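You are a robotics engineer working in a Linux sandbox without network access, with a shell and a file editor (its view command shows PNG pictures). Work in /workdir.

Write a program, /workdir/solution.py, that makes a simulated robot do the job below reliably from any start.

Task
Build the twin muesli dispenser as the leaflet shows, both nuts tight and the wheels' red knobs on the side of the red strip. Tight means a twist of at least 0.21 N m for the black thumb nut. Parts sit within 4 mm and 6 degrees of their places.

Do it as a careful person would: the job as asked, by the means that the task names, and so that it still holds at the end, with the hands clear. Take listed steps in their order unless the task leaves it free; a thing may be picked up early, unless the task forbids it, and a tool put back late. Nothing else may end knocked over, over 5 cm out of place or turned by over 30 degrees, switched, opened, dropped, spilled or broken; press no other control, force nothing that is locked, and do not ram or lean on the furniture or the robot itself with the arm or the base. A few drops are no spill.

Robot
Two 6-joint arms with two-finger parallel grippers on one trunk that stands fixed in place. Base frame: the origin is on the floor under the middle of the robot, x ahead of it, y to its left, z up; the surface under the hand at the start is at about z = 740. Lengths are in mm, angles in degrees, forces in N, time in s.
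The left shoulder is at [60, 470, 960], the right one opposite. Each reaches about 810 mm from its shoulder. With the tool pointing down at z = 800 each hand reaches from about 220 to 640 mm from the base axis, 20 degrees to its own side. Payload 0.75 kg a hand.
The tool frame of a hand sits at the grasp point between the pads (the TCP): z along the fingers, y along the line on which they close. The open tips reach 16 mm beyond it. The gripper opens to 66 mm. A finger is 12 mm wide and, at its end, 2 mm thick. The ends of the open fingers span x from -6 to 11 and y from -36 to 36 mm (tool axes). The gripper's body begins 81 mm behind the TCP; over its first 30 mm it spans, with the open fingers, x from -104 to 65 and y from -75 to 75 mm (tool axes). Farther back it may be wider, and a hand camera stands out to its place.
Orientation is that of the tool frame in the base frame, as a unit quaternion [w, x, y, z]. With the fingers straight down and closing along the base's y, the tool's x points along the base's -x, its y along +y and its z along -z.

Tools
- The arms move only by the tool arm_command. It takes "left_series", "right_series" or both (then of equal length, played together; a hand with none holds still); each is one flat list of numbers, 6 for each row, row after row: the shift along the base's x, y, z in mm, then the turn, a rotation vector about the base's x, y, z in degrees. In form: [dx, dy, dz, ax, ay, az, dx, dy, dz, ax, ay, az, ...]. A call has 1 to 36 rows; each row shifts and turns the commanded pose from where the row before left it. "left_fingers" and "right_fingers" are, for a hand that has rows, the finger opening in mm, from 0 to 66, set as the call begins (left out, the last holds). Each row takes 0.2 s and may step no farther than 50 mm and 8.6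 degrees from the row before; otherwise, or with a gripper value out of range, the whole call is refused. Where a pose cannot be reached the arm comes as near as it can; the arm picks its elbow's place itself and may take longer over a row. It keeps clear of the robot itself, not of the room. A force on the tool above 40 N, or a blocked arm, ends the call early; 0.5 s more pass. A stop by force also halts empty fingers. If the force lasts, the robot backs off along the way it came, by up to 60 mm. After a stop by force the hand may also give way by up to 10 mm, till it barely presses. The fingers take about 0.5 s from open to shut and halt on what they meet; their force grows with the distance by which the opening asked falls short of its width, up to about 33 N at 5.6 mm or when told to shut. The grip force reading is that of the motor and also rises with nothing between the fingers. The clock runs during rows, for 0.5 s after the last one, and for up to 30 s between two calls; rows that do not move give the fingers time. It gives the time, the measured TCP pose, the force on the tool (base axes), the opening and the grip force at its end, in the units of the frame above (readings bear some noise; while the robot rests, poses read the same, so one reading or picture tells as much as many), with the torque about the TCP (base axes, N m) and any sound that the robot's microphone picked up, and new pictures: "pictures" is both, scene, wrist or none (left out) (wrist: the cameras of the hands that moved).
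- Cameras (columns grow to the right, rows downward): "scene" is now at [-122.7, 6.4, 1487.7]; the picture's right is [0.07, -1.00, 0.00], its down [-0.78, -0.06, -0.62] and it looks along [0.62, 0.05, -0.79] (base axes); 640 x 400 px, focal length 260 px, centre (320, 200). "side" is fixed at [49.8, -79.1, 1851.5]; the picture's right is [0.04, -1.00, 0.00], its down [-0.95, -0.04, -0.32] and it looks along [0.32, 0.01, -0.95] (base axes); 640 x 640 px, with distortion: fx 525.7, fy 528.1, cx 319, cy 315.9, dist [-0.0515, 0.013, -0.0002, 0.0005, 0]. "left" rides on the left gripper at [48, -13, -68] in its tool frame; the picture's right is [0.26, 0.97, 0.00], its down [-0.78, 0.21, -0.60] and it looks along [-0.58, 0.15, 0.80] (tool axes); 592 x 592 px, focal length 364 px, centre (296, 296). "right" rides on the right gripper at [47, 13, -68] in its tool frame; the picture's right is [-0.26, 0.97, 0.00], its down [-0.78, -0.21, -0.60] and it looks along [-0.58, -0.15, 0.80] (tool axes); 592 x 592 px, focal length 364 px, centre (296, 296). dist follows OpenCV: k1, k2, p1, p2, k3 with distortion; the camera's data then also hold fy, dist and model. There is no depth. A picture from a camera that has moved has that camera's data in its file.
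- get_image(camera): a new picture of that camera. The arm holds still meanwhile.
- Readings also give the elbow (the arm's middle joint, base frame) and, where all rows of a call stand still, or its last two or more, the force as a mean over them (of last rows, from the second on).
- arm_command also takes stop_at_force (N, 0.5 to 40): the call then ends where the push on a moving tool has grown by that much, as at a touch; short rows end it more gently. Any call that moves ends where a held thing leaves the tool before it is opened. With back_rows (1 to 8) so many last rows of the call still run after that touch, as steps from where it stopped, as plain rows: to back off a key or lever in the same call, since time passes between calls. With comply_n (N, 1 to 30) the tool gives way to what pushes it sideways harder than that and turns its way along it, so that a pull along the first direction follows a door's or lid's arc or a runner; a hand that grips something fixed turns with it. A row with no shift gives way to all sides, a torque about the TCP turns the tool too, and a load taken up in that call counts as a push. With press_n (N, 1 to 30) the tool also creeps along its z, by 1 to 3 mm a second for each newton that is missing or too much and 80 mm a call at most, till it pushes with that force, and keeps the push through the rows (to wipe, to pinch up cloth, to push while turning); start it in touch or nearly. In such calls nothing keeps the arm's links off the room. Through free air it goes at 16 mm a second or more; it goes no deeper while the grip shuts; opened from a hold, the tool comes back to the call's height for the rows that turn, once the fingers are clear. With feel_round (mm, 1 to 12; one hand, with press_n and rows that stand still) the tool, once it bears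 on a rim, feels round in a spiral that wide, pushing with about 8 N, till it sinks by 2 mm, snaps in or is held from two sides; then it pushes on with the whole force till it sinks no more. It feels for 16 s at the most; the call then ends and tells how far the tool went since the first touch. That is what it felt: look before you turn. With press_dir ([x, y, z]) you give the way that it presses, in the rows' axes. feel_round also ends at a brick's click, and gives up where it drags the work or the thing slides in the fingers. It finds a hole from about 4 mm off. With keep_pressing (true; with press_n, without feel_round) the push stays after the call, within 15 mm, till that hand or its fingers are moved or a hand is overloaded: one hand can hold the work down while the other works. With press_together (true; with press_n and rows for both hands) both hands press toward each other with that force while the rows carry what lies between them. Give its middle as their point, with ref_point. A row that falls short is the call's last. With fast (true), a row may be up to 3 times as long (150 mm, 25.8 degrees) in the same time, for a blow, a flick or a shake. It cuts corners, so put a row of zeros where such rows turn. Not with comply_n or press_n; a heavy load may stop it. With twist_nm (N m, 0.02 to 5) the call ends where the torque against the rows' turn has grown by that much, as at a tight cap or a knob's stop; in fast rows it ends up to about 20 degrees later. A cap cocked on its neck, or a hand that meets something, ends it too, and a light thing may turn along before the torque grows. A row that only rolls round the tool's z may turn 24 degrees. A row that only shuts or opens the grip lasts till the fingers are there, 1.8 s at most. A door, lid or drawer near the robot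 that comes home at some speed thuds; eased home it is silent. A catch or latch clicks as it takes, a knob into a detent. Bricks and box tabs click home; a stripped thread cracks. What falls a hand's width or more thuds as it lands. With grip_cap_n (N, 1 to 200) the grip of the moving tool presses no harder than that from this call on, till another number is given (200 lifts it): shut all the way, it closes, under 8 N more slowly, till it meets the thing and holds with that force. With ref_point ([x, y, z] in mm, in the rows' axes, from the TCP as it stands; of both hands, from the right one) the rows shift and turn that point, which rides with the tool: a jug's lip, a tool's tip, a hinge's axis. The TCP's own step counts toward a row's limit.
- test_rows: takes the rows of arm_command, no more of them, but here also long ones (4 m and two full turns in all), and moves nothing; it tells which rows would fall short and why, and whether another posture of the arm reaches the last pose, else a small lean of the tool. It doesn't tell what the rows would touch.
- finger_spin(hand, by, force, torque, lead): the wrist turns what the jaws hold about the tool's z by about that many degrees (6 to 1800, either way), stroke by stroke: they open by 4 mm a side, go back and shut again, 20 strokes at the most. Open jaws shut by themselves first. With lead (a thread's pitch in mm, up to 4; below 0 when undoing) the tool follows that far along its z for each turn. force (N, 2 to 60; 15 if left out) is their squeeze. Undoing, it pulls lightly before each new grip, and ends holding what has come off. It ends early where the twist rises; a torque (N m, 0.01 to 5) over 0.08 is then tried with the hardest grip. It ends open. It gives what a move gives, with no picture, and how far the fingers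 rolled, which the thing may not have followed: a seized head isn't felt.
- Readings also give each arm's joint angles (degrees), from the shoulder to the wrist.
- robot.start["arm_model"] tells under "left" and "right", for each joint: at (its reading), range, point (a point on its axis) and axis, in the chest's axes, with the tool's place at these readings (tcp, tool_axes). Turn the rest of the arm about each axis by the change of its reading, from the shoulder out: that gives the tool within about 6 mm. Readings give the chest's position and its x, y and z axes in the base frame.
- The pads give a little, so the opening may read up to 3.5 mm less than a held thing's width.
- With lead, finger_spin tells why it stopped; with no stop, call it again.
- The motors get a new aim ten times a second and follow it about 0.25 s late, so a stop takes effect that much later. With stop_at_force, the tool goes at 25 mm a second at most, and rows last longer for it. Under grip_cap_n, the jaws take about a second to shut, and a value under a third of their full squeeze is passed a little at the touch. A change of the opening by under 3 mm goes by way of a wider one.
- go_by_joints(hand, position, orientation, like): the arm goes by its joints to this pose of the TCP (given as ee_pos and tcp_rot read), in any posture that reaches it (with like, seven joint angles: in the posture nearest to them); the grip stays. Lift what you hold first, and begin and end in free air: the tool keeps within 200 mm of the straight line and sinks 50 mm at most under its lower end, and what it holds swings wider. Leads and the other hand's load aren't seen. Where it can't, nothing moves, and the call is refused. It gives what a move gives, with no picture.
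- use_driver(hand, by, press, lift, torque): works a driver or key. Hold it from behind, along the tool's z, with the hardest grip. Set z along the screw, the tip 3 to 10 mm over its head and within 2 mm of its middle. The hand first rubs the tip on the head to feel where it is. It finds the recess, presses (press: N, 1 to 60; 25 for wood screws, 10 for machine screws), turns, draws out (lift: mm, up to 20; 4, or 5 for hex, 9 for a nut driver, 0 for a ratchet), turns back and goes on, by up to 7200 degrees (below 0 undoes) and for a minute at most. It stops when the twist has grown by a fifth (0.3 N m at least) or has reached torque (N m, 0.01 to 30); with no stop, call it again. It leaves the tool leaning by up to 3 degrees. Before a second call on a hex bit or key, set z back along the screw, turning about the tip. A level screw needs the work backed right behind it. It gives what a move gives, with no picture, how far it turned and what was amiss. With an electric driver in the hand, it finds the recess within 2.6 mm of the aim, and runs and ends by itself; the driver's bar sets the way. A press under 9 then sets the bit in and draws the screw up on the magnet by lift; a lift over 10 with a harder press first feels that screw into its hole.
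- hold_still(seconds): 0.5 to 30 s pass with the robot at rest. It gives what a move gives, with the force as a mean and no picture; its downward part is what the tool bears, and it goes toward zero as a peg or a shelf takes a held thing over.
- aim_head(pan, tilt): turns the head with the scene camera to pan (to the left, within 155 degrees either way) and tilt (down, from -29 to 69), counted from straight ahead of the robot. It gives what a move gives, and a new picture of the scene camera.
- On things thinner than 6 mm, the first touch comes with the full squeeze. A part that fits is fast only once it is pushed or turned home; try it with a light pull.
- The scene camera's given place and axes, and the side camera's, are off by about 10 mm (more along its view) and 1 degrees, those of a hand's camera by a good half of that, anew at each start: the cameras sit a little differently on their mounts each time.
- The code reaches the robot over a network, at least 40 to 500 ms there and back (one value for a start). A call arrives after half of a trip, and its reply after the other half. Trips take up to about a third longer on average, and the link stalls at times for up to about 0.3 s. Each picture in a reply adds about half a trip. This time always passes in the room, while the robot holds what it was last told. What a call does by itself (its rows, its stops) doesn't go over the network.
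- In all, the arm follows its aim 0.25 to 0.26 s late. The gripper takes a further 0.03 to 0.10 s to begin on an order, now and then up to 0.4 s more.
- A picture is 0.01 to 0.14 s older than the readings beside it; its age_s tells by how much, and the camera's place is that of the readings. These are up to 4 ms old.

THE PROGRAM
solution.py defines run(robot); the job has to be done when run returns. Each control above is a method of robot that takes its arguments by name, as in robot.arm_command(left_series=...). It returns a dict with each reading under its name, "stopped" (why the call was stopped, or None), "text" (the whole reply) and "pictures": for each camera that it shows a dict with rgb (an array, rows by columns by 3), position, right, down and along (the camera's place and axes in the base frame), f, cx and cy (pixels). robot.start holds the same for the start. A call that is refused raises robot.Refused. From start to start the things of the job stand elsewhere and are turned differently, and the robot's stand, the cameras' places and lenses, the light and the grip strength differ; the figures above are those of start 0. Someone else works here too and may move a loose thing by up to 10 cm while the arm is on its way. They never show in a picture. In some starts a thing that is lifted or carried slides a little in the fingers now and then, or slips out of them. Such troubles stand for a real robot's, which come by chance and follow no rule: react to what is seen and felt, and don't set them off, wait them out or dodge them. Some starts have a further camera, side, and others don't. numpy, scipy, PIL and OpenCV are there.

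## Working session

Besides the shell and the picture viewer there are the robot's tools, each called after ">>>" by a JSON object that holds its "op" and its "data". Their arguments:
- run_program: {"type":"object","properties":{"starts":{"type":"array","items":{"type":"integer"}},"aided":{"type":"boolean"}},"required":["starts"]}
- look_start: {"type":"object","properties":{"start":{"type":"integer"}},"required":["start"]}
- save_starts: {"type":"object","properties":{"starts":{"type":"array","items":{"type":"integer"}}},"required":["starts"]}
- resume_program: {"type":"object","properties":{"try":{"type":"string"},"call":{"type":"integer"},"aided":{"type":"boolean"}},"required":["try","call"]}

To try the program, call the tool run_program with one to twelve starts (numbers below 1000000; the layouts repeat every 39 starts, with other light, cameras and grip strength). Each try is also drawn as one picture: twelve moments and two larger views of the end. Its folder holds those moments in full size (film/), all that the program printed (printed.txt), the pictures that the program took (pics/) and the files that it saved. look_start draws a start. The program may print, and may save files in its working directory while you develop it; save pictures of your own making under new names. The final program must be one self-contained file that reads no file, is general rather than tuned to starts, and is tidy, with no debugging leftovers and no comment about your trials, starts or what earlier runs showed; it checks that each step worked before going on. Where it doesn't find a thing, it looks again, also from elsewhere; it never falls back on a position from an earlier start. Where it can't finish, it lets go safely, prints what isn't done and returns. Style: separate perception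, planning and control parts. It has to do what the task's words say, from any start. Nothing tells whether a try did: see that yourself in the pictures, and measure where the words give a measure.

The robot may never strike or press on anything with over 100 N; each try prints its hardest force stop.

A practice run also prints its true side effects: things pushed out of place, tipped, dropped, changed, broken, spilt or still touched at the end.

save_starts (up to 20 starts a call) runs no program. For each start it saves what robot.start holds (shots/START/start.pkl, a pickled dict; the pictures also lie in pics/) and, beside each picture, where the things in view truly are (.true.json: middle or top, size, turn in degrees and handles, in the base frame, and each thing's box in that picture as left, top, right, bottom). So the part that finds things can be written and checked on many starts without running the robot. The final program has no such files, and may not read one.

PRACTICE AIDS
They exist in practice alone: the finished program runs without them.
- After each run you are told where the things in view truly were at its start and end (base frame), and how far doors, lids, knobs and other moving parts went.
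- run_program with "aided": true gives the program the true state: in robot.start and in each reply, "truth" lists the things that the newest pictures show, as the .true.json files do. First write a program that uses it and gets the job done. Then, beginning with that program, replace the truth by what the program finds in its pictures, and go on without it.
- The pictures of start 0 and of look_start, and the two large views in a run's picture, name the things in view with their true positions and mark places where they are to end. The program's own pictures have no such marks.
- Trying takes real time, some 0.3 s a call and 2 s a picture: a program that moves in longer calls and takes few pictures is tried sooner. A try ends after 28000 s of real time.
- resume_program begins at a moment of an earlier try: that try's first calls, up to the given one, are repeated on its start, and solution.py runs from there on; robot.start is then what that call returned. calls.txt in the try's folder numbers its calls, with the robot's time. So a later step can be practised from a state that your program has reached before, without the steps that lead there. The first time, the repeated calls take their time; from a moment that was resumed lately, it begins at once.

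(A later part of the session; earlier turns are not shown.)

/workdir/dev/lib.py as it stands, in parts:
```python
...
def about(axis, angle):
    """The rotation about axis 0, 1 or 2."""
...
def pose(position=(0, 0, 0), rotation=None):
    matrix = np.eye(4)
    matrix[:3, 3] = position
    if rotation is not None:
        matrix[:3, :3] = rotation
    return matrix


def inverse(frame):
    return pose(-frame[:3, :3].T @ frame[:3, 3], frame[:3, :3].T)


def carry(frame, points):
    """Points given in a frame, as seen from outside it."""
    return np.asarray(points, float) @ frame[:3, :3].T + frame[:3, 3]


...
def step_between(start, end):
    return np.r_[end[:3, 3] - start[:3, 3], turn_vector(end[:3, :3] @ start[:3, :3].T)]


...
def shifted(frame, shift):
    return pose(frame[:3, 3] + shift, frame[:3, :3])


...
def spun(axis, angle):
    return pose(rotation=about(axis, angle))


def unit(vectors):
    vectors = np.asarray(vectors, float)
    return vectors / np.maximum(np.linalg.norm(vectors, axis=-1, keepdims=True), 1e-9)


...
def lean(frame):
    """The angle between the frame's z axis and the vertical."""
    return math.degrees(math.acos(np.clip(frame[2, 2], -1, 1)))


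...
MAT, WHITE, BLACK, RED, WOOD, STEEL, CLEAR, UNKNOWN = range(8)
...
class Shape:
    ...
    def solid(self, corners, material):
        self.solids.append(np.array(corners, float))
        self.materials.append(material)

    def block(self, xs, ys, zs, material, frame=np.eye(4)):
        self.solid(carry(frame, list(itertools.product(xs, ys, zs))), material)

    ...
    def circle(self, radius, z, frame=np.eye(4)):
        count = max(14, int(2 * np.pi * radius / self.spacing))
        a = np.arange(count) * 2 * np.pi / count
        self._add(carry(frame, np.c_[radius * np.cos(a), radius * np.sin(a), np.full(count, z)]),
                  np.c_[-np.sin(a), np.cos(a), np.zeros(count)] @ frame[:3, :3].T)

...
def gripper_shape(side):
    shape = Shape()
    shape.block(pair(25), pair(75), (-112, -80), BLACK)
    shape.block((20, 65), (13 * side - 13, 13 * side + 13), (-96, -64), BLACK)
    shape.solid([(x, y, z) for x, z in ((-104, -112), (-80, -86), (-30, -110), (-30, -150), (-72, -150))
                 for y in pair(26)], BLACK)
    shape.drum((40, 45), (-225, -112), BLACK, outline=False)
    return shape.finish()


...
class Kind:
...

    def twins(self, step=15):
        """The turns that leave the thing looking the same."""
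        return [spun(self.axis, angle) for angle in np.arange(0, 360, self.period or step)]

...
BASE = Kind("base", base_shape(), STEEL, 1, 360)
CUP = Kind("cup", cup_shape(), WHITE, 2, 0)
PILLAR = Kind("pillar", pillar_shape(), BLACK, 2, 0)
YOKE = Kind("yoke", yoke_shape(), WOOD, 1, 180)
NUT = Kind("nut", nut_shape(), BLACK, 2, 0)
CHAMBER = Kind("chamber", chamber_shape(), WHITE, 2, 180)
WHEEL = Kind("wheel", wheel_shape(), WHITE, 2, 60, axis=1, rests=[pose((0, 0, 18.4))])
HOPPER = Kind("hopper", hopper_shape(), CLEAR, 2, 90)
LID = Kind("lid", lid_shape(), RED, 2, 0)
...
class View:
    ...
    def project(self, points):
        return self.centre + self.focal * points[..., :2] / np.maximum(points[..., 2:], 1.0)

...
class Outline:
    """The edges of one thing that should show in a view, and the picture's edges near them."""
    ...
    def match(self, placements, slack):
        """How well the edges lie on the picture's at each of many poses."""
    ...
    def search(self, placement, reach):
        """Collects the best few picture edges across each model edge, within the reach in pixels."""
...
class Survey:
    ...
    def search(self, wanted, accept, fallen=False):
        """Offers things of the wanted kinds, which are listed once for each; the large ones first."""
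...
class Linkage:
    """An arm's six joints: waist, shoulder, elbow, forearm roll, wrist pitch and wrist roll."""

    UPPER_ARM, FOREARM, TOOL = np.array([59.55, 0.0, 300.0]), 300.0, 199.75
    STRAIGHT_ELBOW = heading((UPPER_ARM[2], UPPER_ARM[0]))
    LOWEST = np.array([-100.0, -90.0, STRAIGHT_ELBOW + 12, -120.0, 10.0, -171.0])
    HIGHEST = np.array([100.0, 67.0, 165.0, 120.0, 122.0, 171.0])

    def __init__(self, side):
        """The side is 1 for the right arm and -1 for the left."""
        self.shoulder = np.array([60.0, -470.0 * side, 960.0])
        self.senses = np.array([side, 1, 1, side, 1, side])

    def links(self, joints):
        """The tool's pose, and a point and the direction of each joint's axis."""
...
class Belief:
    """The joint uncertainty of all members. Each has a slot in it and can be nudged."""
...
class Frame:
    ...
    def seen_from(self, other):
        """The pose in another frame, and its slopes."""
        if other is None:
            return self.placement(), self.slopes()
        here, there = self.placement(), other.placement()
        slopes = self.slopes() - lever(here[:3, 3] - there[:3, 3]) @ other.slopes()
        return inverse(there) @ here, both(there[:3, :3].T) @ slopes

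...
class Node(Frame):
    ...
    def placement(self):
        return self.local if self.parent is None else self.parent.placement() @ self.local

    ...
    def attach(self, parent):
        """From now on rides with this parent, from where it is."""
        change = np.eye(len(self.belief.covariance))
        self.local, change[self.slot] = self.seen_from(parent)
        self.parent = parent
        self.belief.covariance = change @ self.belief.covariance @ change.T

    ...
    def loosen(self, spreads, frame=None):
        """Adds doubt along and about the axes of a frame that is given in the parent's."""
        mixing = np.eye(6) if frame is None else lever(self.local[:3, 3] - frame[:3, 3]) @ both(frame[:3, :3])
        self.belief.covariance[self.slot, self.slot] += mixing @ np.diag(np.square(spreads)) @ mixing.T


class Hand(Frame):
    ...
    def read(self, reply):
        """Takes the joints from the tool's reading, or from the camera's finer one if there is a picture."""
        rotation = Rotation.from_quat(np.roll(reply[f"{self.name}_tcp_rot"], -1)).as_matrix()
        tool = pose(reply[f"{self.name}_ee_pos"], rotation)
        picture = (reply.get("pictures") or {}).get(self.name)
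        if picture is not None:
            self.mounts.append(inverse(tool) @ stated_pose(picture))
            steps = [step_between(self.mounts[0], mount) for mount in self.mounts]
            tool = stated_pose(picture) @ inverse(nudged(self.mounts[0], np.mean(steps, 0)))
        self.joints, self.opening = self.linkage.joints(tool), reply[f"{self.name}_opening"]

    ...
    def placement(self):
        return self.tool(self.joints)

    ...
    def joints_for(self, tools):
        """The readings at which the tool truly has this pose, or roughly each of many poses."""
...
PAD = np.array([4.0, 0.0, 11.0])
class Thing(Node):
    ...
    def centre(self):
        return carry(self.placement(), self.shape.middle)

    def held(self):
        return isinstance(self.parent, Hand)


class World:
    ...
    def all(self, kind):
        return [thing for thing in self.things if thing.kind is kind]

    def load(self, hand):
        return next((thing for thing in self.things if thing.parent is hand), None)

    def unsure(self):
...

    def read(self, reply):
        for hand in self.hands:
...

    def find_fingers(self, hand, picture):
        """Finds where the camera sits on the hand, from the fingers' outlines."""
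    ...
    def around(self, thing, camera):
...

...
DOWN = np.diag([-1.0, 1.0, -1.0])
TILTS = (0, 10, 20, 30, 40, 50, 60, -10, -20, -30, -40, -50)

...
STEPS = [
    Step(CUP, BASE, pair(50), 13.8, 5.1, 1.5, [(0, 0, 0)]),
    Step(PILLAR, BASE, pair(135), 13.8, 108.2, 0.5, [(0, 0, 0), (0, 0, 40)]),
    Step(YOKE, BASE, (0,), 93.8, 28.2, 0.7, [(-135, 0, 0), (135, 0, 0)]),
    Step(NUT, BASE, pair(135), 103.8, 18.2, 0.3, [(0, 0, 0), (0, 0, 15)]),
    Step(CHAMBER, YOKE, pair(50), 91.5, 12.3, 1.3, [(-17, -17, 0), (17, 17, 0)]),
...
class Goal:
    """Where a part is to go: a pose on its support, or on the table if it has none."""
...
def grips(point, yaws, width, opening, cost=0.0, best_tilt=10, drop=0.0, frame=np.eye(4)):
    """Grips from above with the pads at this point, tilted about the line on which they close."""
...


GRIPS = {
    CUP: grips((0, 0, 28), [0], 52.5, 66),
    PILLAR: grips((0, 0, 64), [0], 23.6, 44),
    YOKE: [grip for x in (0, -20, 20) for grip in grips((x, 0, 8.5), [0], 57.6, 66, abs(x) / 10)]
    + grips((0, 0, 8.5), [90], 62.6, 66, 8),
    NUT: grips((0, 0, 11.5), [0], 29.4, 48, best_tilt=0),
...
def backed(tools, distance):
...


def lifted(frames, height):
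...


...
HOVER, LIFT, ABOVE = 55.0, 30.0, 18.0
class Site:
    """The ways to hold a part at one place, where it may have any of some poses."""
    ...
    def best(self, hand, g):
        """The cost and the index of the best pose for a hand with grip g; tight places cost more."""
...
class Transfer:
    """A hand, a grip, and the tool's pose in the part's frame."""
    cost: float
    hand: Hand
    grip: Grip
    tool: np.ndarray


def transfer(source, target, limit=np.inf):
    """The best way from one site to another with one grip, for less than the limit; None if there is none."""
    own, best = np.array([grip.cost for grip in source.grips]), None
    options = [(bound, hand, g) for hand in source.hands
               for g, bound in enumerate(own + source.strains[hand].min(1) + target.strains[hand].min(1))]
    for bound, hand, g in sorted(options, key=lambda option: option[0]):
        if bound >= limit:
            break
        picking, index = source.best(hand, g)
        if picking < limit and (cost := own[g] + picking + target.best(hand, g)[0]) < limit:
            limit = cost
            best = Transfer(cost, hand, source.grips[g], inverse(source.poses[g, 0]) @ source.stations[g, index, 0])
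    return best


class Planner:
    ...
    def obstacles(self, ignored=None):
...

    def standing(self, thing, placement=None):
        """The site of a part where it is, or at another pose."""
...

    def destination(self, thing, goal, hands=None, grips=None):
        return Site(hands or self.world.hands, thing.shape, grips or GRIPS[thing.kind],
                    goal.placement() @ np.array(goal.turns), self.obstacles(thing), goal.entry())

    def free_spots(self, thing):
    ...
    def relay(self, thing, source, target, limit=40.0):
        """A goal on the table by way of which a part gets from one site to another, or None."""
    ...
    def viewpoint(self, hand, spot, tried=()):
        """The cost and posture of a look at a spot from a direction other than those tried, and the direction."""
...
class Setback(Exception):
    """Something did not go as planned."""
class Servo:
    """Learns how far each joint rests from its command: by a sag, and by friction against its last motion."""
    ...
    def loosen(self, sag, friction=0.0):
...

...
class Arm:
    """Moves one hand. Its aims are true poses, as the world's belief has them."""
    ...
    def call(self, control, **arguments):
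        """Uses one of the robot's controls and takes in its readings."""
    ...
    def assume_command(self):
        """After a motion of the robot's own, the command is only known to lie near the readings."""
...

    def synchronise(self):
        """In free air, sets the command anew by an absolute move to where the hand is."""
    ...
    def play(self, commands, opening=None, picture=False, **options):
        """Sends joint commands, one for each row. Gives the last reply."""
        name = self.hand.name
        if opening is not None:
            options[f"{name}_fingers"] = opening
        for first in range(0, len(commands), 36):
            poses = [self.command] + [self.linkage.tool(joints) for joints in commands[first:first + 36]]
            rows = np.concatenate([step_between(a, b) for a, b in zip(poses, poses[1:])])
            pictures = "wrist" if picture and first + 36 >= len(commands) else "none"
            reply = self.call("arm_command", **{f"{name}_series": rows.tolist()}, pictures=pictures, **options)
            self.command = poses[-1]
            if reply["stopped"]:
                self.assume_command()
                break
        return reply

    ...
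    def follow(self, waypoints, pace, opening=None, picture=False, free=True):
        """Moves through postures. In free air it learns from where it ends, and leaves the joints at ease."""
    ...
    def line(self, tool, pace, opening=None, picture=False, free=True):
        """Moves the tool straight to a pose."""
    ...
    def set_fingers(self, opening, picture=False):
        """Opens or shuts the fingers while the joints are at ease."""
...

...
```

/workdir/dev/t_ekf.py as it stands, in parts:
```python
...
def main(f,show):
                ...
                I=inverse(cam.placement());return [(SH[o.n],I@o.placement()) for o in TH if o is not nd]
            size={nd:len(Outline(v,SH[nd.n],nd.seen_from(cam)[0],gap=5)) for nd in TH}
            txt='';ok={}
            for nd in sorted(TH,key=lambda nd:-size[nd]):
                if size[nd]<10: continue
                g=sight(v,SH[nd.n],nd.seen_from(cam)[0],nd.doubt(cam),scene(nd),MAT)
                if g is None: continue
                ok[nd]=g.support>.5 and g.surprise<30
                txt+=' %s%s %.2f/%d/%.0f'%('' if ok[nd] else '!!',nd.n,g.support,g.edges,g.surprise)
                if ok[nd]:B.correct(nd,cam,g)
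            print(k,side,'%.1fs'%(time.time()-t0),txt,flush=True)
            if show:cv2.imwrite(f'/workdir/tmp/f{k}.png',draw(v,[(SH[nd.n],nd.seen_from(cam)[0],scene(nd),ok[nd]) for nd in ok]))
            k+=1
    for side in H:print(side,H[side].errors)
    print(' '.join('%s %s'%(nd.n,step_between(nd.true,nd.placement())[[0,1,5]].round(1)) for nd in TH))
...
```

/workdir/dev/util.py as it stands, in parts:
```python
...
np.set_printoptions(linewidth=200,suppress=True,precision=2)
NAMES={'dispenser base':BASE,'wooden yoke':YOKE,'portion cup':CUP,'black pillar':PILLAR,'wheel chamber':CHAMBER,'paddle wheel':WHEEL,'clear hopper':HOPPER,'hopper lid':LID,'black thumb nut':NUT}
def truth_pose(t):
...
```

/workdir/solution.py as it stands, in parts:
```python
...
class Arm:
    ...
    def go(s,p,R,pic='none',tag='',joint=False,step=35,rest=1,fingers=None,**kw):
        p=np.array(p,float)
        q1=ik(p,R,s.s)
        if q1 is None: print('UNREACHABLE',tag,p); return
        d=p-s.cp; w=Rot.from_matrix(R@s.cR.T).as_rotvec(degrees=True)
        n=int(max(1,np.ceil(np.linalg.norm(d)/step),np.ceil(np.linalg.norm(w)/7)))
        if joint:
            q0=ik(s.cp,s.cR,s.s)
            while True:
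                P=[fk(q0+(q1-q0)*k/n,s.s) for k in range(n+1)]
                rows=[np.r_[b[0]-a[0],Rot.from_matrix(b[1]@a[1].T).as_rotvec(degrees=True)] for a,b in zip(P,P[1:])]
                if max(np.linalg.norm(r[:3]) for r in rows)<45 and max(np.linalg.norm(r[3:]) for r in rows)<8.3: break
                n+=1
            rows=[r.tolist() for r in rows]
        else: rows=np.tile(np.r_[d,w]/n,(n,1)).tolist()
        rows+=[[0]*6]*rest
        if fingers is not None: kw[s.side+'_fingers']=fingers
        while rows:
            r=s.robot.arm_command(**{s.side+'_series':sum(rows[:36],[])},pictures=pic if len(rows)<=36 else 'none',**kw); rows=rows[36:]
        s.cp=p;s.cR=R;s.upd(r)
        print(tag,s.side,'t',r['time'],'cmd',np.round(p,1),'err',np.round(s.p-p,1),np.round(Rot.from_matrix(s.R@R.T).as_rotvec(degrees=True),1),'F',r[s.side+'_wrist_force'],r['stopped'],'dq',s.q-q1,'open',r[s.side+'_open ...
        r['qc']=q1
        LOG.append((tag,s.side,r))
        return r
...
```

View /workdir/tmp/a.png

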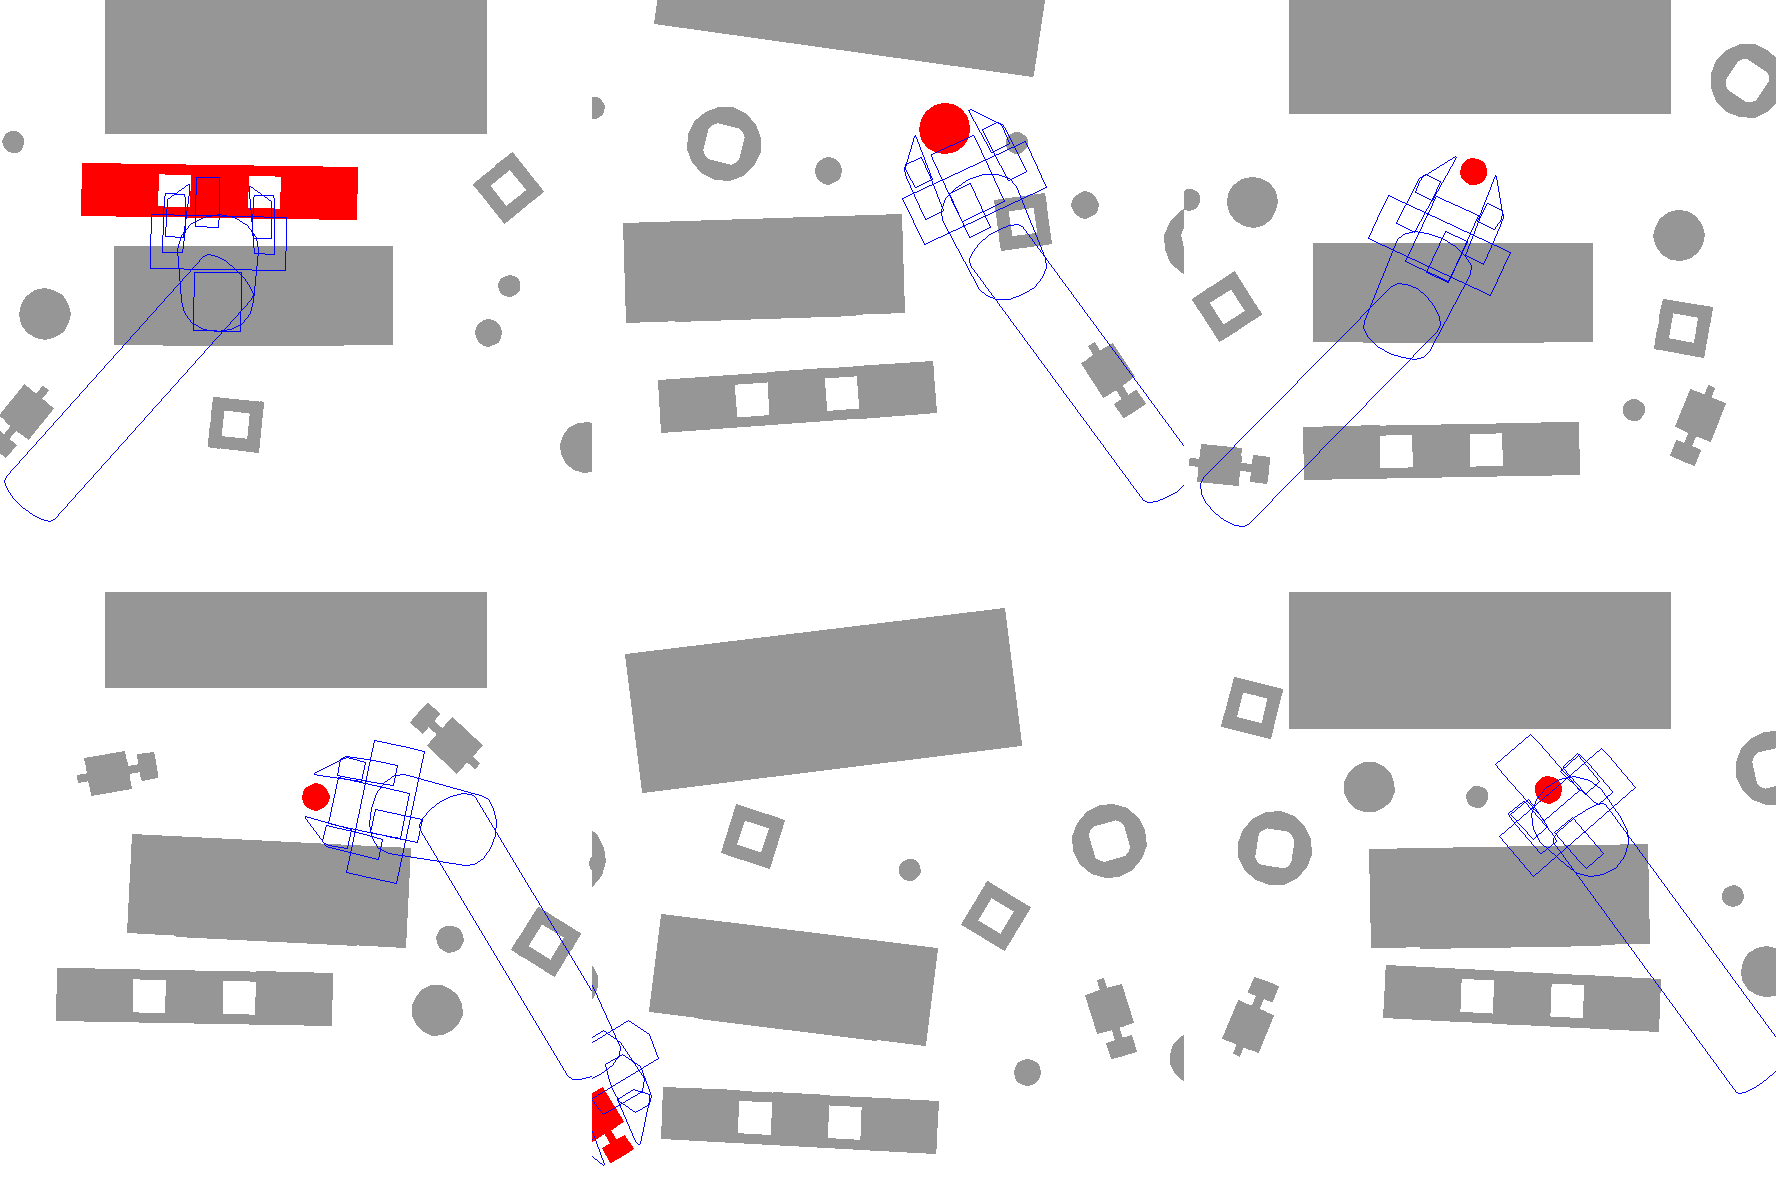

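```bash
cd /workdir && python - <<'E'
s=open('src/55_planner.py').read()
s=s.replace('''    """A hand, a grip, and the tool's pose in the part's frame."""
    cost: float
    hand: Hand
    grip: Grip
    tool: np.ndarray
''','''    """A hand, a grip, and which of the part's poses it takes at either site."""
    cost: float
    hand: Hand
    grip: Grip
    twin: int
    turn: int
''')
s=s.replace('''            best = Transfer(cost, hand, source.grips[g], inverse(source.poses[g, 0]) @ source.stations[g, index, 0])''','''            best = Transfer(cost, hand, source.grips[g], index, target.best(hand, g)[1])''')
s=s.replace('''    def destination(self, thing, goal, hands=None, grips=None):
        return Site(hands or self.world.hands, thing.shape, grips or GRIPS[thing.kind],
                    goal.placement() @ np.array(goal.turns), self.obstacles(thing), goal.entry())
''','''    def destination(self, thing, goal):
        poses = goal.placement() @ np.array(goal.turns)
        return Site(self.world.hands, thing.shape, GRIPS[thing.kind], poses, self.obstacles(thing), goal.entry())
''')
open('src/55_planner.py','w').write(s)
s=open('src/25_parts.py').read()
s=s.replace('''    shape.block((20, 65), (13 * side - 13, 13 * side + 13), (-96, -64), BLACK)
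''','''    shape.solid([(x, y, z) for x, z in ((38, -76), (58, -60), (66, -72), (60, -96), (20, -96))
                 for y in (13 * side - 14, 13 * side + 14)], BLACK)
''')
open('src/25_parts.py','w').write(s)
s=open('src/35_linkage.py').read()
s=s.replace("HIGHEST = np.array([100.0, 67.0,","HIGHEST = np.array([100.0, 69.0,")
open('src/35_linkage.py','w').write(s)
s=open('src/50_grips.py').read()
s=s.replace("TILTS = (0, 10, 20, 30, 40, 50, 60, -10,","TILTS = (0, 10, 20, 30, 35, 40, 45, 50, 60, -10,")
open('src/50_grips.py','w').write(s)
s=open('src/27_kinds.py').read()
s=s.replace("def twins(self, step=15):","def twins(self):").replace("self.period or step","self.period or 10")
open('src/27_kinds.py','w').write(s)
E
cat > src/70_job.py <<'E'
# ---------------------------------------------------------------------------
# The job
# ---------------------------------------------------------------------------

def misfit(step, placement, goal):
    """How far sideways a part's guiding points are from their places at the goal."""
    return np.linalg.norm((carry(placement, step.guides) - carry(goal, step.guides))[:, :2], axis=1).max()


class Job:
    def __init__(self, robot):
        self.robot = robot
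        self.world = World(robot.start)
        self.planner = Planner(self.world)
        self.arms = {hand: Arm(robot, self.world, hand) for hand in self.world.hands}
        self.fitted = {}

    def run(self):
        for hand in self.world.hands:
            self.world.find_fingers(hand, self.robot.start["pictures"][hand.name])
        self.survey()
        for step in STEPS:
            for offset in step.offsets:
                self.install(step, offset)
        for arm in self.arms.values():
            self.park(arm)

    # Moving about

    def travel(self, arm, joints, opening=None, picture=False):
        hand = arm.hand
        route = self.planner.route(hand, joints, hand.opening if opening is None else max(opening, hand.opening))
        if route is None:
            raise Setback(f"there is no free way for the {hand.name} arm")
        arm.synchronise()
        arm.follow(route, 30 if self.world.load(hand) else 40, opening, picture)

    def park(self, arm):
        joints = arm.linkage.joints(pose(arm.linkage.shoulder * (0, 1.06, 0) + (330, 0, 1080), DOWN))
        if np.abs(joints - arm.hand.joints).max() > 4:
            self.travel(arm, joints)

    def engage(self, hand):
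        """The arm of this hand, with the other one out of its way."""
        for other, arm in self.arms.items():
            if other is not hand:
                self.park(arm)
        return self.arms[hand]

    # Finding the parts

    def glimpse(self):
        for arm in self.arms.values():
            self.park(arm)
        reply = self.robot.aim_head(pan=0, tilt=48)
        self.world.read(reply)
        self.world.glimpse(reply["pictures"]["scene"])

    def inspect(self, spot, tried, hands=None):
        """Looks at a spot with a hand's camera, from a direction not yet tried."""
        options = [(*self.planner.viewpoint(hand, spot, tried), hand) for hand in hands or self.world.hands]
        cost, joints, direction, hand = min(options, key=lambda option: option[0])
        if joints is not None:
            tried.append(direction)
            arm = self.engage(hand)
            self.travel(arm, joints, picture=True)
            arm.look()

    def survey(self):
        self.glimpse()
        tried = {thing: [] for thing in self.world.things}
        for hand in self.world.hands:
            towards = unit((hand.linkage.shoulder - self.world.base.centre()) * (1, 1, 0))
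            self.inspect(self.world.base.placement()[:3, 3] + 60 * towards, [], [hand])
        for _ in range(20):
            pending = [thing for thing in self.world.unsure() if thing.located and len(tried[thing]) < 3]
            if not pending:
                break
            thing = min(pending, key=lambda thing: thing.centre()[1])
            self.inspect(thing.centre(), tried[thing])

    # Fitting a part

    def goal(self, step, offset):
        support = self.world.base
        local = pose((offset, 0, step.height))
        if step.support is not BASE:
            key = min((key for key in self.fitted if key[0].kind is step.support), key=lambda key: abs(key[1] - offset))
            support, local = self.fitted[key], pose((offset - key[1], 0, step.height - key[0].height))
        turns = [spun(1, angle) for angle in range(0, 360, 15)] if step.kind is WHEEL else step.kind.twins()
        return Goal(local, turns, step, support)

    def part_for(self, step, offset):
        """Of the loose parts of the step's kind, the one that lies farthest towards this side of the base."""
        loose = [thing for thing in self.world.all(step.kind) if thing.located and thing not in self.fitted.values()]
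        if not loose:
            raise Setback(f"no {step.kind.name} is in sight")
        return max(loose, key=lambda thing: offset * carry(inverse(self.world.base.placement()), thing.centre())[0])

    def install(self, step, offset):
        goal = self.goal(step, offset)
        thing = self.part_for(step, offset)
        source, target = self.planner.standing(thing), self.planner.destination(thing, goal)
        plan = transfer(source, target)
        if plan is None or plan.cost > 14:
            stop = self.planner.relay(thing, source, target, 40 if plan is None else plan.cost)
            if stop:
                self.bring(thing, stop)
        self.bring(thing, goal)
        self.fitted[step, offset] = thing

    def bring(self, thing, goal):
        arm, plan = self.approach(thing, goal)
        self.pick(arm, thing, plan.grip)
        self.place(arm, thing, plan, goal)

    def approach(self, thing, goal):
        """Goes to hover over a part, and plans anew if it is not where it was thought to be."""
        for _ in range(4):
            plan = transfer(self.planner.standing(thing), self.planner.destination(thing, goal))
            if plan is None:
                raise Setback(f"there is no way to take the {thing.kind.name} to its place")
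            thing.local = thing.local @ thing.kind.twins()[plan.twin]
            arm, tool = self.engage(plan.hand), thing.placement() @ plan.grip.tool
            self.travel(arm, arm.hand.joints_for(backed(tool, HOVER)), plan.grip.opening, picture=True)
            if thing not in arm.look(thing):
                raise Setback(f"the {thing.kind.name} is not where it was")
            change = step_between(tool, thing.placement() @ plan.grip.tool)
            if np.linalg.norm(change[:3]) < 8 and np.linalg.norm(change[3:]) < 6:
                return arm, plan
        raise Setback(f"the {thing.kind.name} does not stay in its place")

    def pick(self, arm, thing, grip):
        hand = arm.hand
        for distance in HOVER / 2, 0, 0, 0:
            arm.line(backed(thing.placement() @ grip.tool, distance), 8, picture=True)
            arm.look(thing)
            error = carry(thing.placement() @ grip.tool, PAD) - carry(hand.placement(), PAD)
            if np.linalg.norm(error) < 1.0:
                break
        arm.set_fingers(0)
        if abs(hand.opening - grip.width + 1.5) > 4:
            raise Setback(f"the fingers did not close on the {thing.kind.name}")
        thing.attach(hand)
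        thing.loosen((0.7, 0.7, 0.7, 1.5, 2.0, 1.5), pose(PAD))
        thing.support = 0.0
        arm.servo.loosen(0.1)
        arm.line(lifted(hand.placement(), LIFT), 8, picture=True)
        if thing not in arm.look():
            raise Setback(f"the {thing.kind.name} is not seen in the hand")

    def place(self, arm, thing, plan, goal):
        def target():
            return goal.placement() @ goal.turns[plan.turn]

        def aim(height):
            return lifted(target(), height) @ inverse(thing.local)

        def height():
            return thing.placement()[2, 3] - target()[2, 3]

        def go(level, pace, free=True, shift=np.zeros(3)):
            arm.line(shifted(aim(level), shift), pace, picture=True, free=free)
            arm.look(goal.support, self.world.base)

        step, entry = goal.step, goal.entry()
        self.travel(arm, arm.hand.joints_for(aim(entry + ABOVE)), picture=True)
        arm.look(goal.support, self.world.base)
        if step is None:
            go(5, 6)
            go(-1.5, 3, free=False)
        else:
            for attempt in range(6):
                shift = about(2, 135 * attempt) @ (0.7 * min(attempt, 1), 0, 0)
                go(entry + 8, 6)
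                for gap in 4.0, 3.5, 3.0, 2.5, 2.0:
                    go(entry + gap, 3, shift=shift)
                    if misfit(step, thing.placement(), shifted(target(), shift)) < 0.25 + 0.2 * step.play:
                        break
                if thing.kind is NUT:
                    self.screw(arm, thing, aim, height, entry)
                    break
                end = plan.grip.drop or -2.0
                go(max(entry - 7, end), 2.5, free=False, shift=shift)
                if height() < entry - 3:
                    if entry - 7 > end:
                        go(end, 6, free=False)
                    if height() < max(end, 0) + 1.5:
                        break
            else:
                raise Setback(f"the {thing.kind.name} does not go in")
        arm.set_fingers(plan.grip.opening)
        thing.attach(self.world.base if step else None)
        if step and thing.kind is not WHEEL:
            thing.local = thing.local @ inverse(goal.turns[plan.turn])
        thing.loosen((0.7, 0.7, 1.0 + plan.grip.drop, 1, 1, 1))
        arm.servo.loosen(0.1)
        arm.line(backed(arm.hand.placement(), HOVER), 10, picture=True)
        seen = arm.look(thing)

    def screw(self, arm, thing, aim, height, entry):
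        arm.line(aim(entry - 4), 2, picture=True, free=False)
        arm.look(self.world.base)
        thing.attach(self.world.base)
        for _ in range(5):
            reply = arm.call("finger_spin", hand=arm.hand.name, by=1440, lead=1.25, torque=0.3)
            arm.assume_command()
            thing.loosen((1, 1, 4, 2, 2, 0))
            arm.look(thing)
            if height() < 1.0:
                break
        thing.attach(arm.hand)


def run(robot):
    Job(robot).run()
E
cat > dev/hooks.py <<'E'


# ===== development hooks =====
import pickle, time, traceback, builtins, os, re
np.set_printoptions(linewidth=200, suppress=True, precision=1)
_F = None
_S = dict(t=0, n=0, truth=[], k=0)
def log(*a):
    builtins.print('[%d %.0fs]' % (_S['n'], _S['t']), *a, file=_F, flush=True)
def print(*a):
    log('PRINT', *a); builtins.print(*a)
_NAMES = {'dispenser base': BASE, 'wooden yoke': YOKE, 'portion cup': CUP, 'black pillar': PILLAR, 'wheel chamber': CHAMBER, 'paddle wheel': WHEEL, 'clear hopper': HOPPER, 'hopper lid': LID, 'black thumb nut': NUT}
class Proxy:
    def __init__(s, robot): s._r = robot; s.start = robot.start; s.Refused = robot.Refused
    def __getattr__(s, name):
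        f = getattr(s._r, name)
        def g(**kw):
            _S['n'] += 1
            try: r = f(**kw)
            except Exception as e:
                log('REFUSED', name, e); raise
            _S['t'] = r.get('time', _S['t']); _S['r'] = r
            if r.get('pictures') and 'truth' in r: _S['truth'] = r['truth']
            extra = [l for l in r['text'].split('\n') if not re.match(r'(left_|right_|time:|chest|head pan|truth)', l) and l.strip()]
            if extra or r.get('stopped'): log('TEXT', name, {k: v for k, v in kw.items() if 'series' not in k} if name != 'arm_command' else '', ' / '.join(extra)[:600], '| stopped:', r.get('stopped'))
            return r
        return g
def _overlay(W, hand, picture, things, name):
    view = W.view(picture, hand.camera); im = picture['rgb'][..., ::-1].copy()
    for t in things:
        T = t.seen_from(hand.camera)[0]; o = Outline(view, t.shape, T, W.around(t, hand.camera))
        if len(o) < 3: continue
        o.search(T, 3); w = o.misfit(T, 1.2)[1] / o.weights
        for p, k in zip(view.project(carry(T, o.points)), w): cv2.circle(im, tuple(np.rint(p * 4).astype(int)), 3, (0, 255, 0) if k > .3 else (0, 0, 255), -1, cv2.LINE_AA, 2)
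    cv2.imwrite(name, im, [cv2.IMWRITE_JPEG_QUALITY, 88])
_correct = Belief.correct
def correct(self, node, camera, s):
    if isinstance(node, Thing) and s.edges: _S.setdefault('c', []).append('%s%s %.2f/%d/%.0f' % ('*' if node.held() else '', node.kind.name[:3], s.support, s.edges, s.surprise))
    return _correct(self, node, camera, s)
Belief.correct = correct
_look = World.look
def look(self, hand, picture, *a, **kw):
    _S['c'] = []; t0 = time.process_time(); seen = _look(self, hand, picture, *a, **kw); load = self.load(hand); txt = ''
    if load:
        g = _S.get('goal')
        if g is not None and np.linalg.norm((g() - load.placement())[:2, 3]) < 15: txt += ' off%s' % step_between(g(), load.placement())
        if _S.get('grip') is not None: txt += ' inhand%s' % step_between(pose(PAD), load.local @ _S['grip'].tool @ pose(PAD))
        c = [t for t in _S['truth'] if _NAMES.get(t['name']) is load.kind]
        if c:
            t = min(c, key=lambda t: np.linalg.norm(t['centre'] - load.centre())); txt += ' true dz %.0f tilt %s' % (t['centre'][2] - load.centre()[2], t['tilt'])
    elif _S.get('thing') is not None and _S.get('grip') is not None and _S['thing'].parent is None:
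        txt += ' togo%s' % step_between(hand.placement() @ pose(PAD), _S['thing'].placement() @ _S['grip'].tool @ pose(PAD))
    log(' look', hand.name[0], ' '.join(_S['c']), txt, 'F%s' % np.array(_S['r'][hand.name + '_wrist_force']).round(), 'op', hand.opening, 'unsure %s' % [t.kind.name for t in self.unsure()] if self.unsure() else '', '%.1fs' % (time.process_time() - t0))
    _overlay(self, hand, picture, set(seen) | ({load} if load else set()) | {t for t in (a[0] if a else ()) if t is not None}, 'o%03d.jpg' % _S['n'])
    return seen
World.look = look
_pick = Job.pick
def pick(self, arm, thing, grip):
    _S.update(thing=thing, grip=grip, goal=None); T = grip.tool
    log('PICK', thing.kind.name, arm.hand.name, thing.centre(), 'tilt %.0f' % ((180 - lean(T)) * (1 if T[2, 0] < 0 else -1)), 'drop', grip.drop, 'q', arm.hand.joints)
    return _pick(self, arm, thing, grip)
Job.pick = pick
_place = Job.place
def place(self, arm, thing, plan, goal):
    _S.update(goal=lambda: goal.placement() @ goal.turns[plan.turn]); log('PLACE', thing.kind.name, goal.placement()[:3, 3], 'table' if goal.step is None else '', 'cost %.1f' % plan.cost)
    r = _place(self, arm, thing, plan, goal)
    log('PLACED', thing.kind.name, step_between(goal.placement(), thing.placement())); _S.update(thing=None, goal=None)
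    return r
Job.place = place
_learn = Servo.learn
_SERVO = []
def learn(self, start, aim, reached, ways, noise):
    _SERVO.append((_S['n'], self.linkage.senses[0], start, aim, reached, ways, self.learned.copy())); return _learn(self, start, aim, reached, ways, noise)
Servo.learn = learn
_run = run
def run(robot):
    global _F
    _F = open('log.txt', 'w'); t0 = time.time()
    try: _run(Proxy(robot))
    except Exception as e:
        log('EXC', traceback.format_exc()); builtins.print('EXC', repr(e))
    pickle.dump(_SERVO, open('servo.pkl', 'wb'))
    builtins.print('calls', _S['n'], 'sim %.0f real %.0f cpu %.0f' % (_S['t'], time.time() - t0, time.process_time()))
E
cat > dev/mk.sh <<'E'
#!/bin/bash
# builds solution.py with development hooks (extra files given as arguments are appended)
cd /workdir && python dev/build.py && cat dev/lib.py dev/hooks.py "$@" > solution.py && python -c "import solution"
E
chmod +x dev/mk.sh; dev/mk.sh
```

```text
(no output)
```

>>> {"op": "run_program", "data": {"starts": [4,6,20,22], "aided": true}}

```text
start 4: the program ran to its end; ended at 875 s after 195 calls; force stops 0; side effects: muesli chamber0 is still touched; picture: runs/009_start4/film.png
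truly, at the start (base frame, mm): dispenser base middle [436.0, 26.0, 801.0], turned -89.0 degrees; wooden yoke middle [285.0, -21.0, 745.0], turned 103.0 degrees; portion cup middle [581.0, 159.0, 761.0], turned -85.0 degrees; black pillar middle [542.0, -70.0, 780.0], turned 178.0 degrees; wheel chamber middle [560.0, 43.0, 777.0], turned 8.0 degrees; paddle wheel middle [313.0, 204.0, 758.0], turned -76.0 degrees; clear hopper middle [586.0, 324.0, 794.0], turned 116.0 degrees; hopper lid middle [457.0, 376.0, 756.0], turned 6.0 degrees; portion cup middle [401.0, -234.0, 761.0], turned -57.0 degrees; black pillar middle [576.0, -170.0, 780.0], turned 67.0 degrees; wheel chamber middle [544.0, -239.0, 777.0], turned -93.0 degrees; paddle wheel middle [297.0, -331.0, 758.0], turned 46.0 degrees; clear hopper middle [523.0, -419.0, 794.0], turned -10.0 degrees; hopper lid middle [360.0, -507.0, 756.0], turned -125.0 degrees; black thumb nut middle [475.0, 241.0, 748.0], turned 89.0 degrees; black thumb nut middle [466.0, -330.0, 748.0], turned 0.0 degrees
truly, at the end (base frame, mm): dispenser base middle [432.0, 27.0, 801.0], turned -87.0 degrees; wooden yoke middle [433.0, 26.0, 840.0], turned 93.0 degrees; portion cup middle [431.0, 76.0, 775.0], turned -113.0 degrees; black pillar middle [426.0, 161.0, 794.0], turned -80.0 degrees; wheel chamber middle [437.0, 76.0, 880.0], turned 91.0 degrees; paddle wheel middle [313.0, 204.0, 758.0], turned -76.0 degrees; clear hopper middle [586.0, 324.0, 794.0], turned 116.0 degrees; hopper lid middle [457.0, 376.0, 756.0], turned 6.0 degrees; portion cup middle [435.0, -22.0, 775.0], turned -45.0 degrees; black pillar middle [439.0, -109.0, 794.0], turned 70.0 degrees; wheel chamber middle [544.0, -239.0, 777.0], turned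 -93.0 degrees; paddle wheel middle [297.0, -331.0, 758.0], turned 46.0 degrees; clear hopper middle [523.0, -419.0, 794.0], turned -10.0 degrees; hopper lid middle [360.0, -507.0, 756.0], turned -125.0 degrees; black thumb nut middle [426.0, 161.0, 857.0], turned -72.0 degrees; black thumb nut middle [583.0, -75.0, 748.0], turned 123.0 degrees
EXC Setback('the chamber does not go in')
calls 195 sim 874 real 1479 cpu 131

start 6: the program ran to its end; ended at 306 s after 78 calls; force stops 0; side effects: none; picture: runs/009_start6/film.png
truly, at the start (base frame, mm): dispenser base middle [474.0, 55.0, 801.0], turned -83.0 degrees; wooden yoke middle [323.0, 46.0, 745.0], turned -91.0 degrees; portion cup middle [318.0, 277.0, 761.0], turned -60.0 degrees; black pillar middle [616.0, 59.0, 780.0], turned -166.0 degrees; wheel chamber middle [524.0, 296.0, 777.0], turned -98.0 degrees; paddle wheel middle [364.0, 393.0, 758.0], turned 108.0 degrees; clear hopper middle [667.0, 344.0, 794.0], turned -147.0 degrees; hopper lid middle [466.0, 537.0, 756.0], turned 121.0 degrees; portion cup middle [488.0, -191.0, 761.0], turned -71.0 degrees; black pillar middle [598.0, -298.0, 780.0], turned 170.0 degrees; wheel chamber middle [709.0, -335.0, 777.0], turned 104.0 degrees; paddle wheel middle [333.0, -178.0, 758.0], turned -152.0 degrees; clear hopper middle [588.0, -221.0, 794.0], turned 4.0 degrees; hopper lid middle [419.0, -307.0, 756.0], turned 9.0 degrees; black thumb nut middle [553.0, 428.0, 748.0], turned 5.0 degrees; black thumb nut middle [410.0, -223.0, 748.0], turned 114.0 degrees
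truly, at the end (base frame, mm): dispenser base middle [474.0, 55.0, 801.0], turned -83.0 degrees; wooden yoke middle [404.0, 66.0, 755.0], turned -83.0 degrees; portion cup middle [469.0, 105.0, 775.0], turned 6.0 degrees; black pillar middle [457.0, 190.0, 794.0], turned 123.0 degrees; wheel chamber middle [524.0, 296.0, 777.0], turned -98.0 degrees; paddle wheel middle [364.0, 393.0, 758.0], turned 108.0 degrees; clear hopper middle [667.0, 344.0, 794.0], turned -147.0 degrees; hopper lid middle [466.0, 537.0, 756.0], turned 121.0 degrees; portion cup middle [481.0, 7.0, 775.0], turned -4.0 degrees; black pillar middle [491.0, -78.0, 794.0], turned 137.0 degrees; wheel chamber middle [709.0, -335.0, 777.0], turned 104.0 degrees; paddle wheel middle [333.0, -178.0, 758.0], turned -152.0 degrees; clear hopper middle [588.0, -221.0, 794.0], turned 4.0 degrees; hopper lid middle [419.0, -307.0, 756.0], turned 9.0 degrees; black thumb nut middle [553.0, 428.0, 748.0], turned 5.0 degrees; black thumb nut middle [410.0, -223.0, 748.0], turned 114.0 degrees
EXC Setback('the left arm was stopped (stopped in row 10 (left hand): the held thing left the tool; the commanded pose is now the measured one)')
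calls 78 sim 305 real 446 cpu 71

start 20: the program ran to its end; ended at 978 s after 228 calls; force stops 0; side effects: none; picture: runs/009_start20/film.png
truly, at the start (base frame, mm): dispenser base middle [470.0, 25.0, 801.0], turned -90.0 degrees; wooden yoke middle [315.0, 14.0, 745.0], turned -88.0 degrees; portion cup middle [328.0, 264.0, 761.0], turned 157.0 degrees; black pillar middle [337.0, 349.0, 780.0], turned -71.0 degrees; wheel chamber middle [589.0, 131.0, 777.0], turned 89.0 degrees; paddle wheel middle [476.0, 260.0, 758.0], turned -77.0 degrees; clear hopper middle [609.0, 364.0, 794.0], turned -22.0 degrees; hopper lid middle [507.0, 490.0, 756.0], turned 76.0 degrees; portion cup middle [333.0, -185.0, 761.0], turned -90.0 degrees; black pillar middle [580.0, -115.0, 780.0], turned 49.0 degrees; wheel chamber middle [476.0, -270.0, 777.0], turned 142.0 degrees; paddle wheel middle [343.0, -262.0, 758.0], turned 99.0 degrees; clear hopper middle [501.0, -417.0, 794.0], turned -172.0 degrees; hopper lid middle [355.0, -376.0, 756.0], turned -167.0 degrees; black thumb nut middle [379.0, 445.0, 748.0], turned 15.0 degrees; black thumb nut middle [400.0, -180.0, 748.0], turned 162.0 degrees
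truly, at the end (base frame, mm): dispenser base middle [470.0, 25.0, 801.0], turned -90.0 degrees; wooden yoke middle [470.0, 26.0, 839.0], turned -90.0 degrees; portion cup middle [472.0, 74.0, 775.0], turned 78.0 degrees; black pillar middle [470.0, 160.0, 794.0], turned -83.0 degrees; wheel chamber middle [470.0, 76.0, 869.0], turned 90.0 degrees; paddle wheel middle [478.0, 253.0, 758.0], turned -76.0 degrees; clear hopper middle [609.0, 364.0, 794.0], turned -22.0 degrees; hopper lid middle [507.0, 490.0, 756.0], turned 76.0 degrees; portion cup middle [472.0, -24.0, 775.0], turned -130.0 degrees; black pillar middle [472.0, -110.0, 794.0], turned 67.0 degrees; wheel chamber middle [470.0, -24.0, 869.0], turned 91.0 degrees; paddle wheel middle [343.0, -262.0, 758.0], turned 99.0 degrees; clear hopper middle [501.0, -417.0, 794.0], turned -172.0 degrees; hopper lid middle [355.0, -376.0, 756.0], turned -167.0 degrees; black thumb nut middle [470.0, 160.0, 856.0], turned 99.0 degrees; black thumb nut middle [491.0, -94.0, 858.0], turned 127.0 degrees
EXC Setback('the left arm was stopped (stopped in row 8 (left hand): the held thing left the tool; the commanded pose is now the measured one)')
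calls 228 sim 978 real 1601 cpu 164

start 22: the program ran to its end; ended at 945 s after 284 calls; force stops 0; side effects: none; picture: runs/009_start22/film.png
truly, at the start (base frame, mm): dispenser base middle [417.0, -35.0, 801.0], turned -88.0 degrees; wooden yoke middle [302.0, -32.0, 745.0], turned -92.0 degrees; portion cup middle [386.0, 200.0, 761.0], turned -30.0 degrees; black pillar middle [315.0, 388.0, 780.0], turned -90.0 degrees; wheel chamber middle [402.0, 303.0, 777.0], turned 21.0 degrees; paddle wheel middle [549.0, 445.0, 758.0], turned 66.0 degrees; clear hopper middle [536.0, 321.0, 794.0], turned -59.0 degrees; hopper lid middle [419.0, 488.0, 756.0], turned 53.0 degrees; portion cup middle [313.0, -293.0, 761.0], turned -56.0 degrees; black pillar middle [554.0, -16.0, 780.0], turned 92.0 degrees; wheel chamber middle [556.0, -144.0, 777.0], turned 17.0 degrees; paddle wheel middle [591.0, -493.0, 758.0], turned -144.0 degrees; clear hopper middle [560.0, -249.0, 794.0], turned 18.0 degrees; hopper lid middle [350.0, -508.0, 756.0], turned 74.0 degrees; black thumb nut middle [547.0, 33.0, 748.0], turned 139.0 degrees; black thumb nut middle [456.0, -287.0, 748.0], turned -166.0 degrees
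truly, at the end (base frame, mm): dispenser base middle [417.0, -35.0, 801.0], turned -88.0 degrees; wooden yoke middle [418.0, -35.0, 839.0], turned -88.0 degrees; portion cup middle [417.0, 14.0, 775.0], turned 2.0 degrees; black pillar middle [413.0, 100.0, 794.0], turned -116.0 degrees; wheel chamber middle [416.0, 15.0, 869.0], turned 92.0 degrees; paddle wheel middle [407.0, 14.0, 872.0], turned -88.0 degrees; clear hopper middle [417.0, 15.0, 952.0], turned -88.0 degrees; hopper lid middle [417.0, 14.0, 1014.0], turned 75.0 degrees; portion cup middle [421.0, -84.0, 775.0], turned -44.0 degrees; black pillar middle [422.0, -169.0, 794.0], turned 45.0 degrees; wheel chamber middle [420.0, -84.0, 869.0], turned -88.0 degrees; paddle wheel middle [411.0, -84.0, 872.0], turned -89.0 degrees; clear hopper middle [420.0, -83.0, 952.0], turned 2.0 degrees; hopper lid middle [420.0, -83.0, 1014.0], turned 25.0 degrees; black thumb nut middle [394.0, 106.0, 858.0], turned -123.0 degrees; black thumb nut middle [422.0, -170.0, 860.0], turned -71.0 degrees
calls 284 sim 945 real 1640 cpu 214
```

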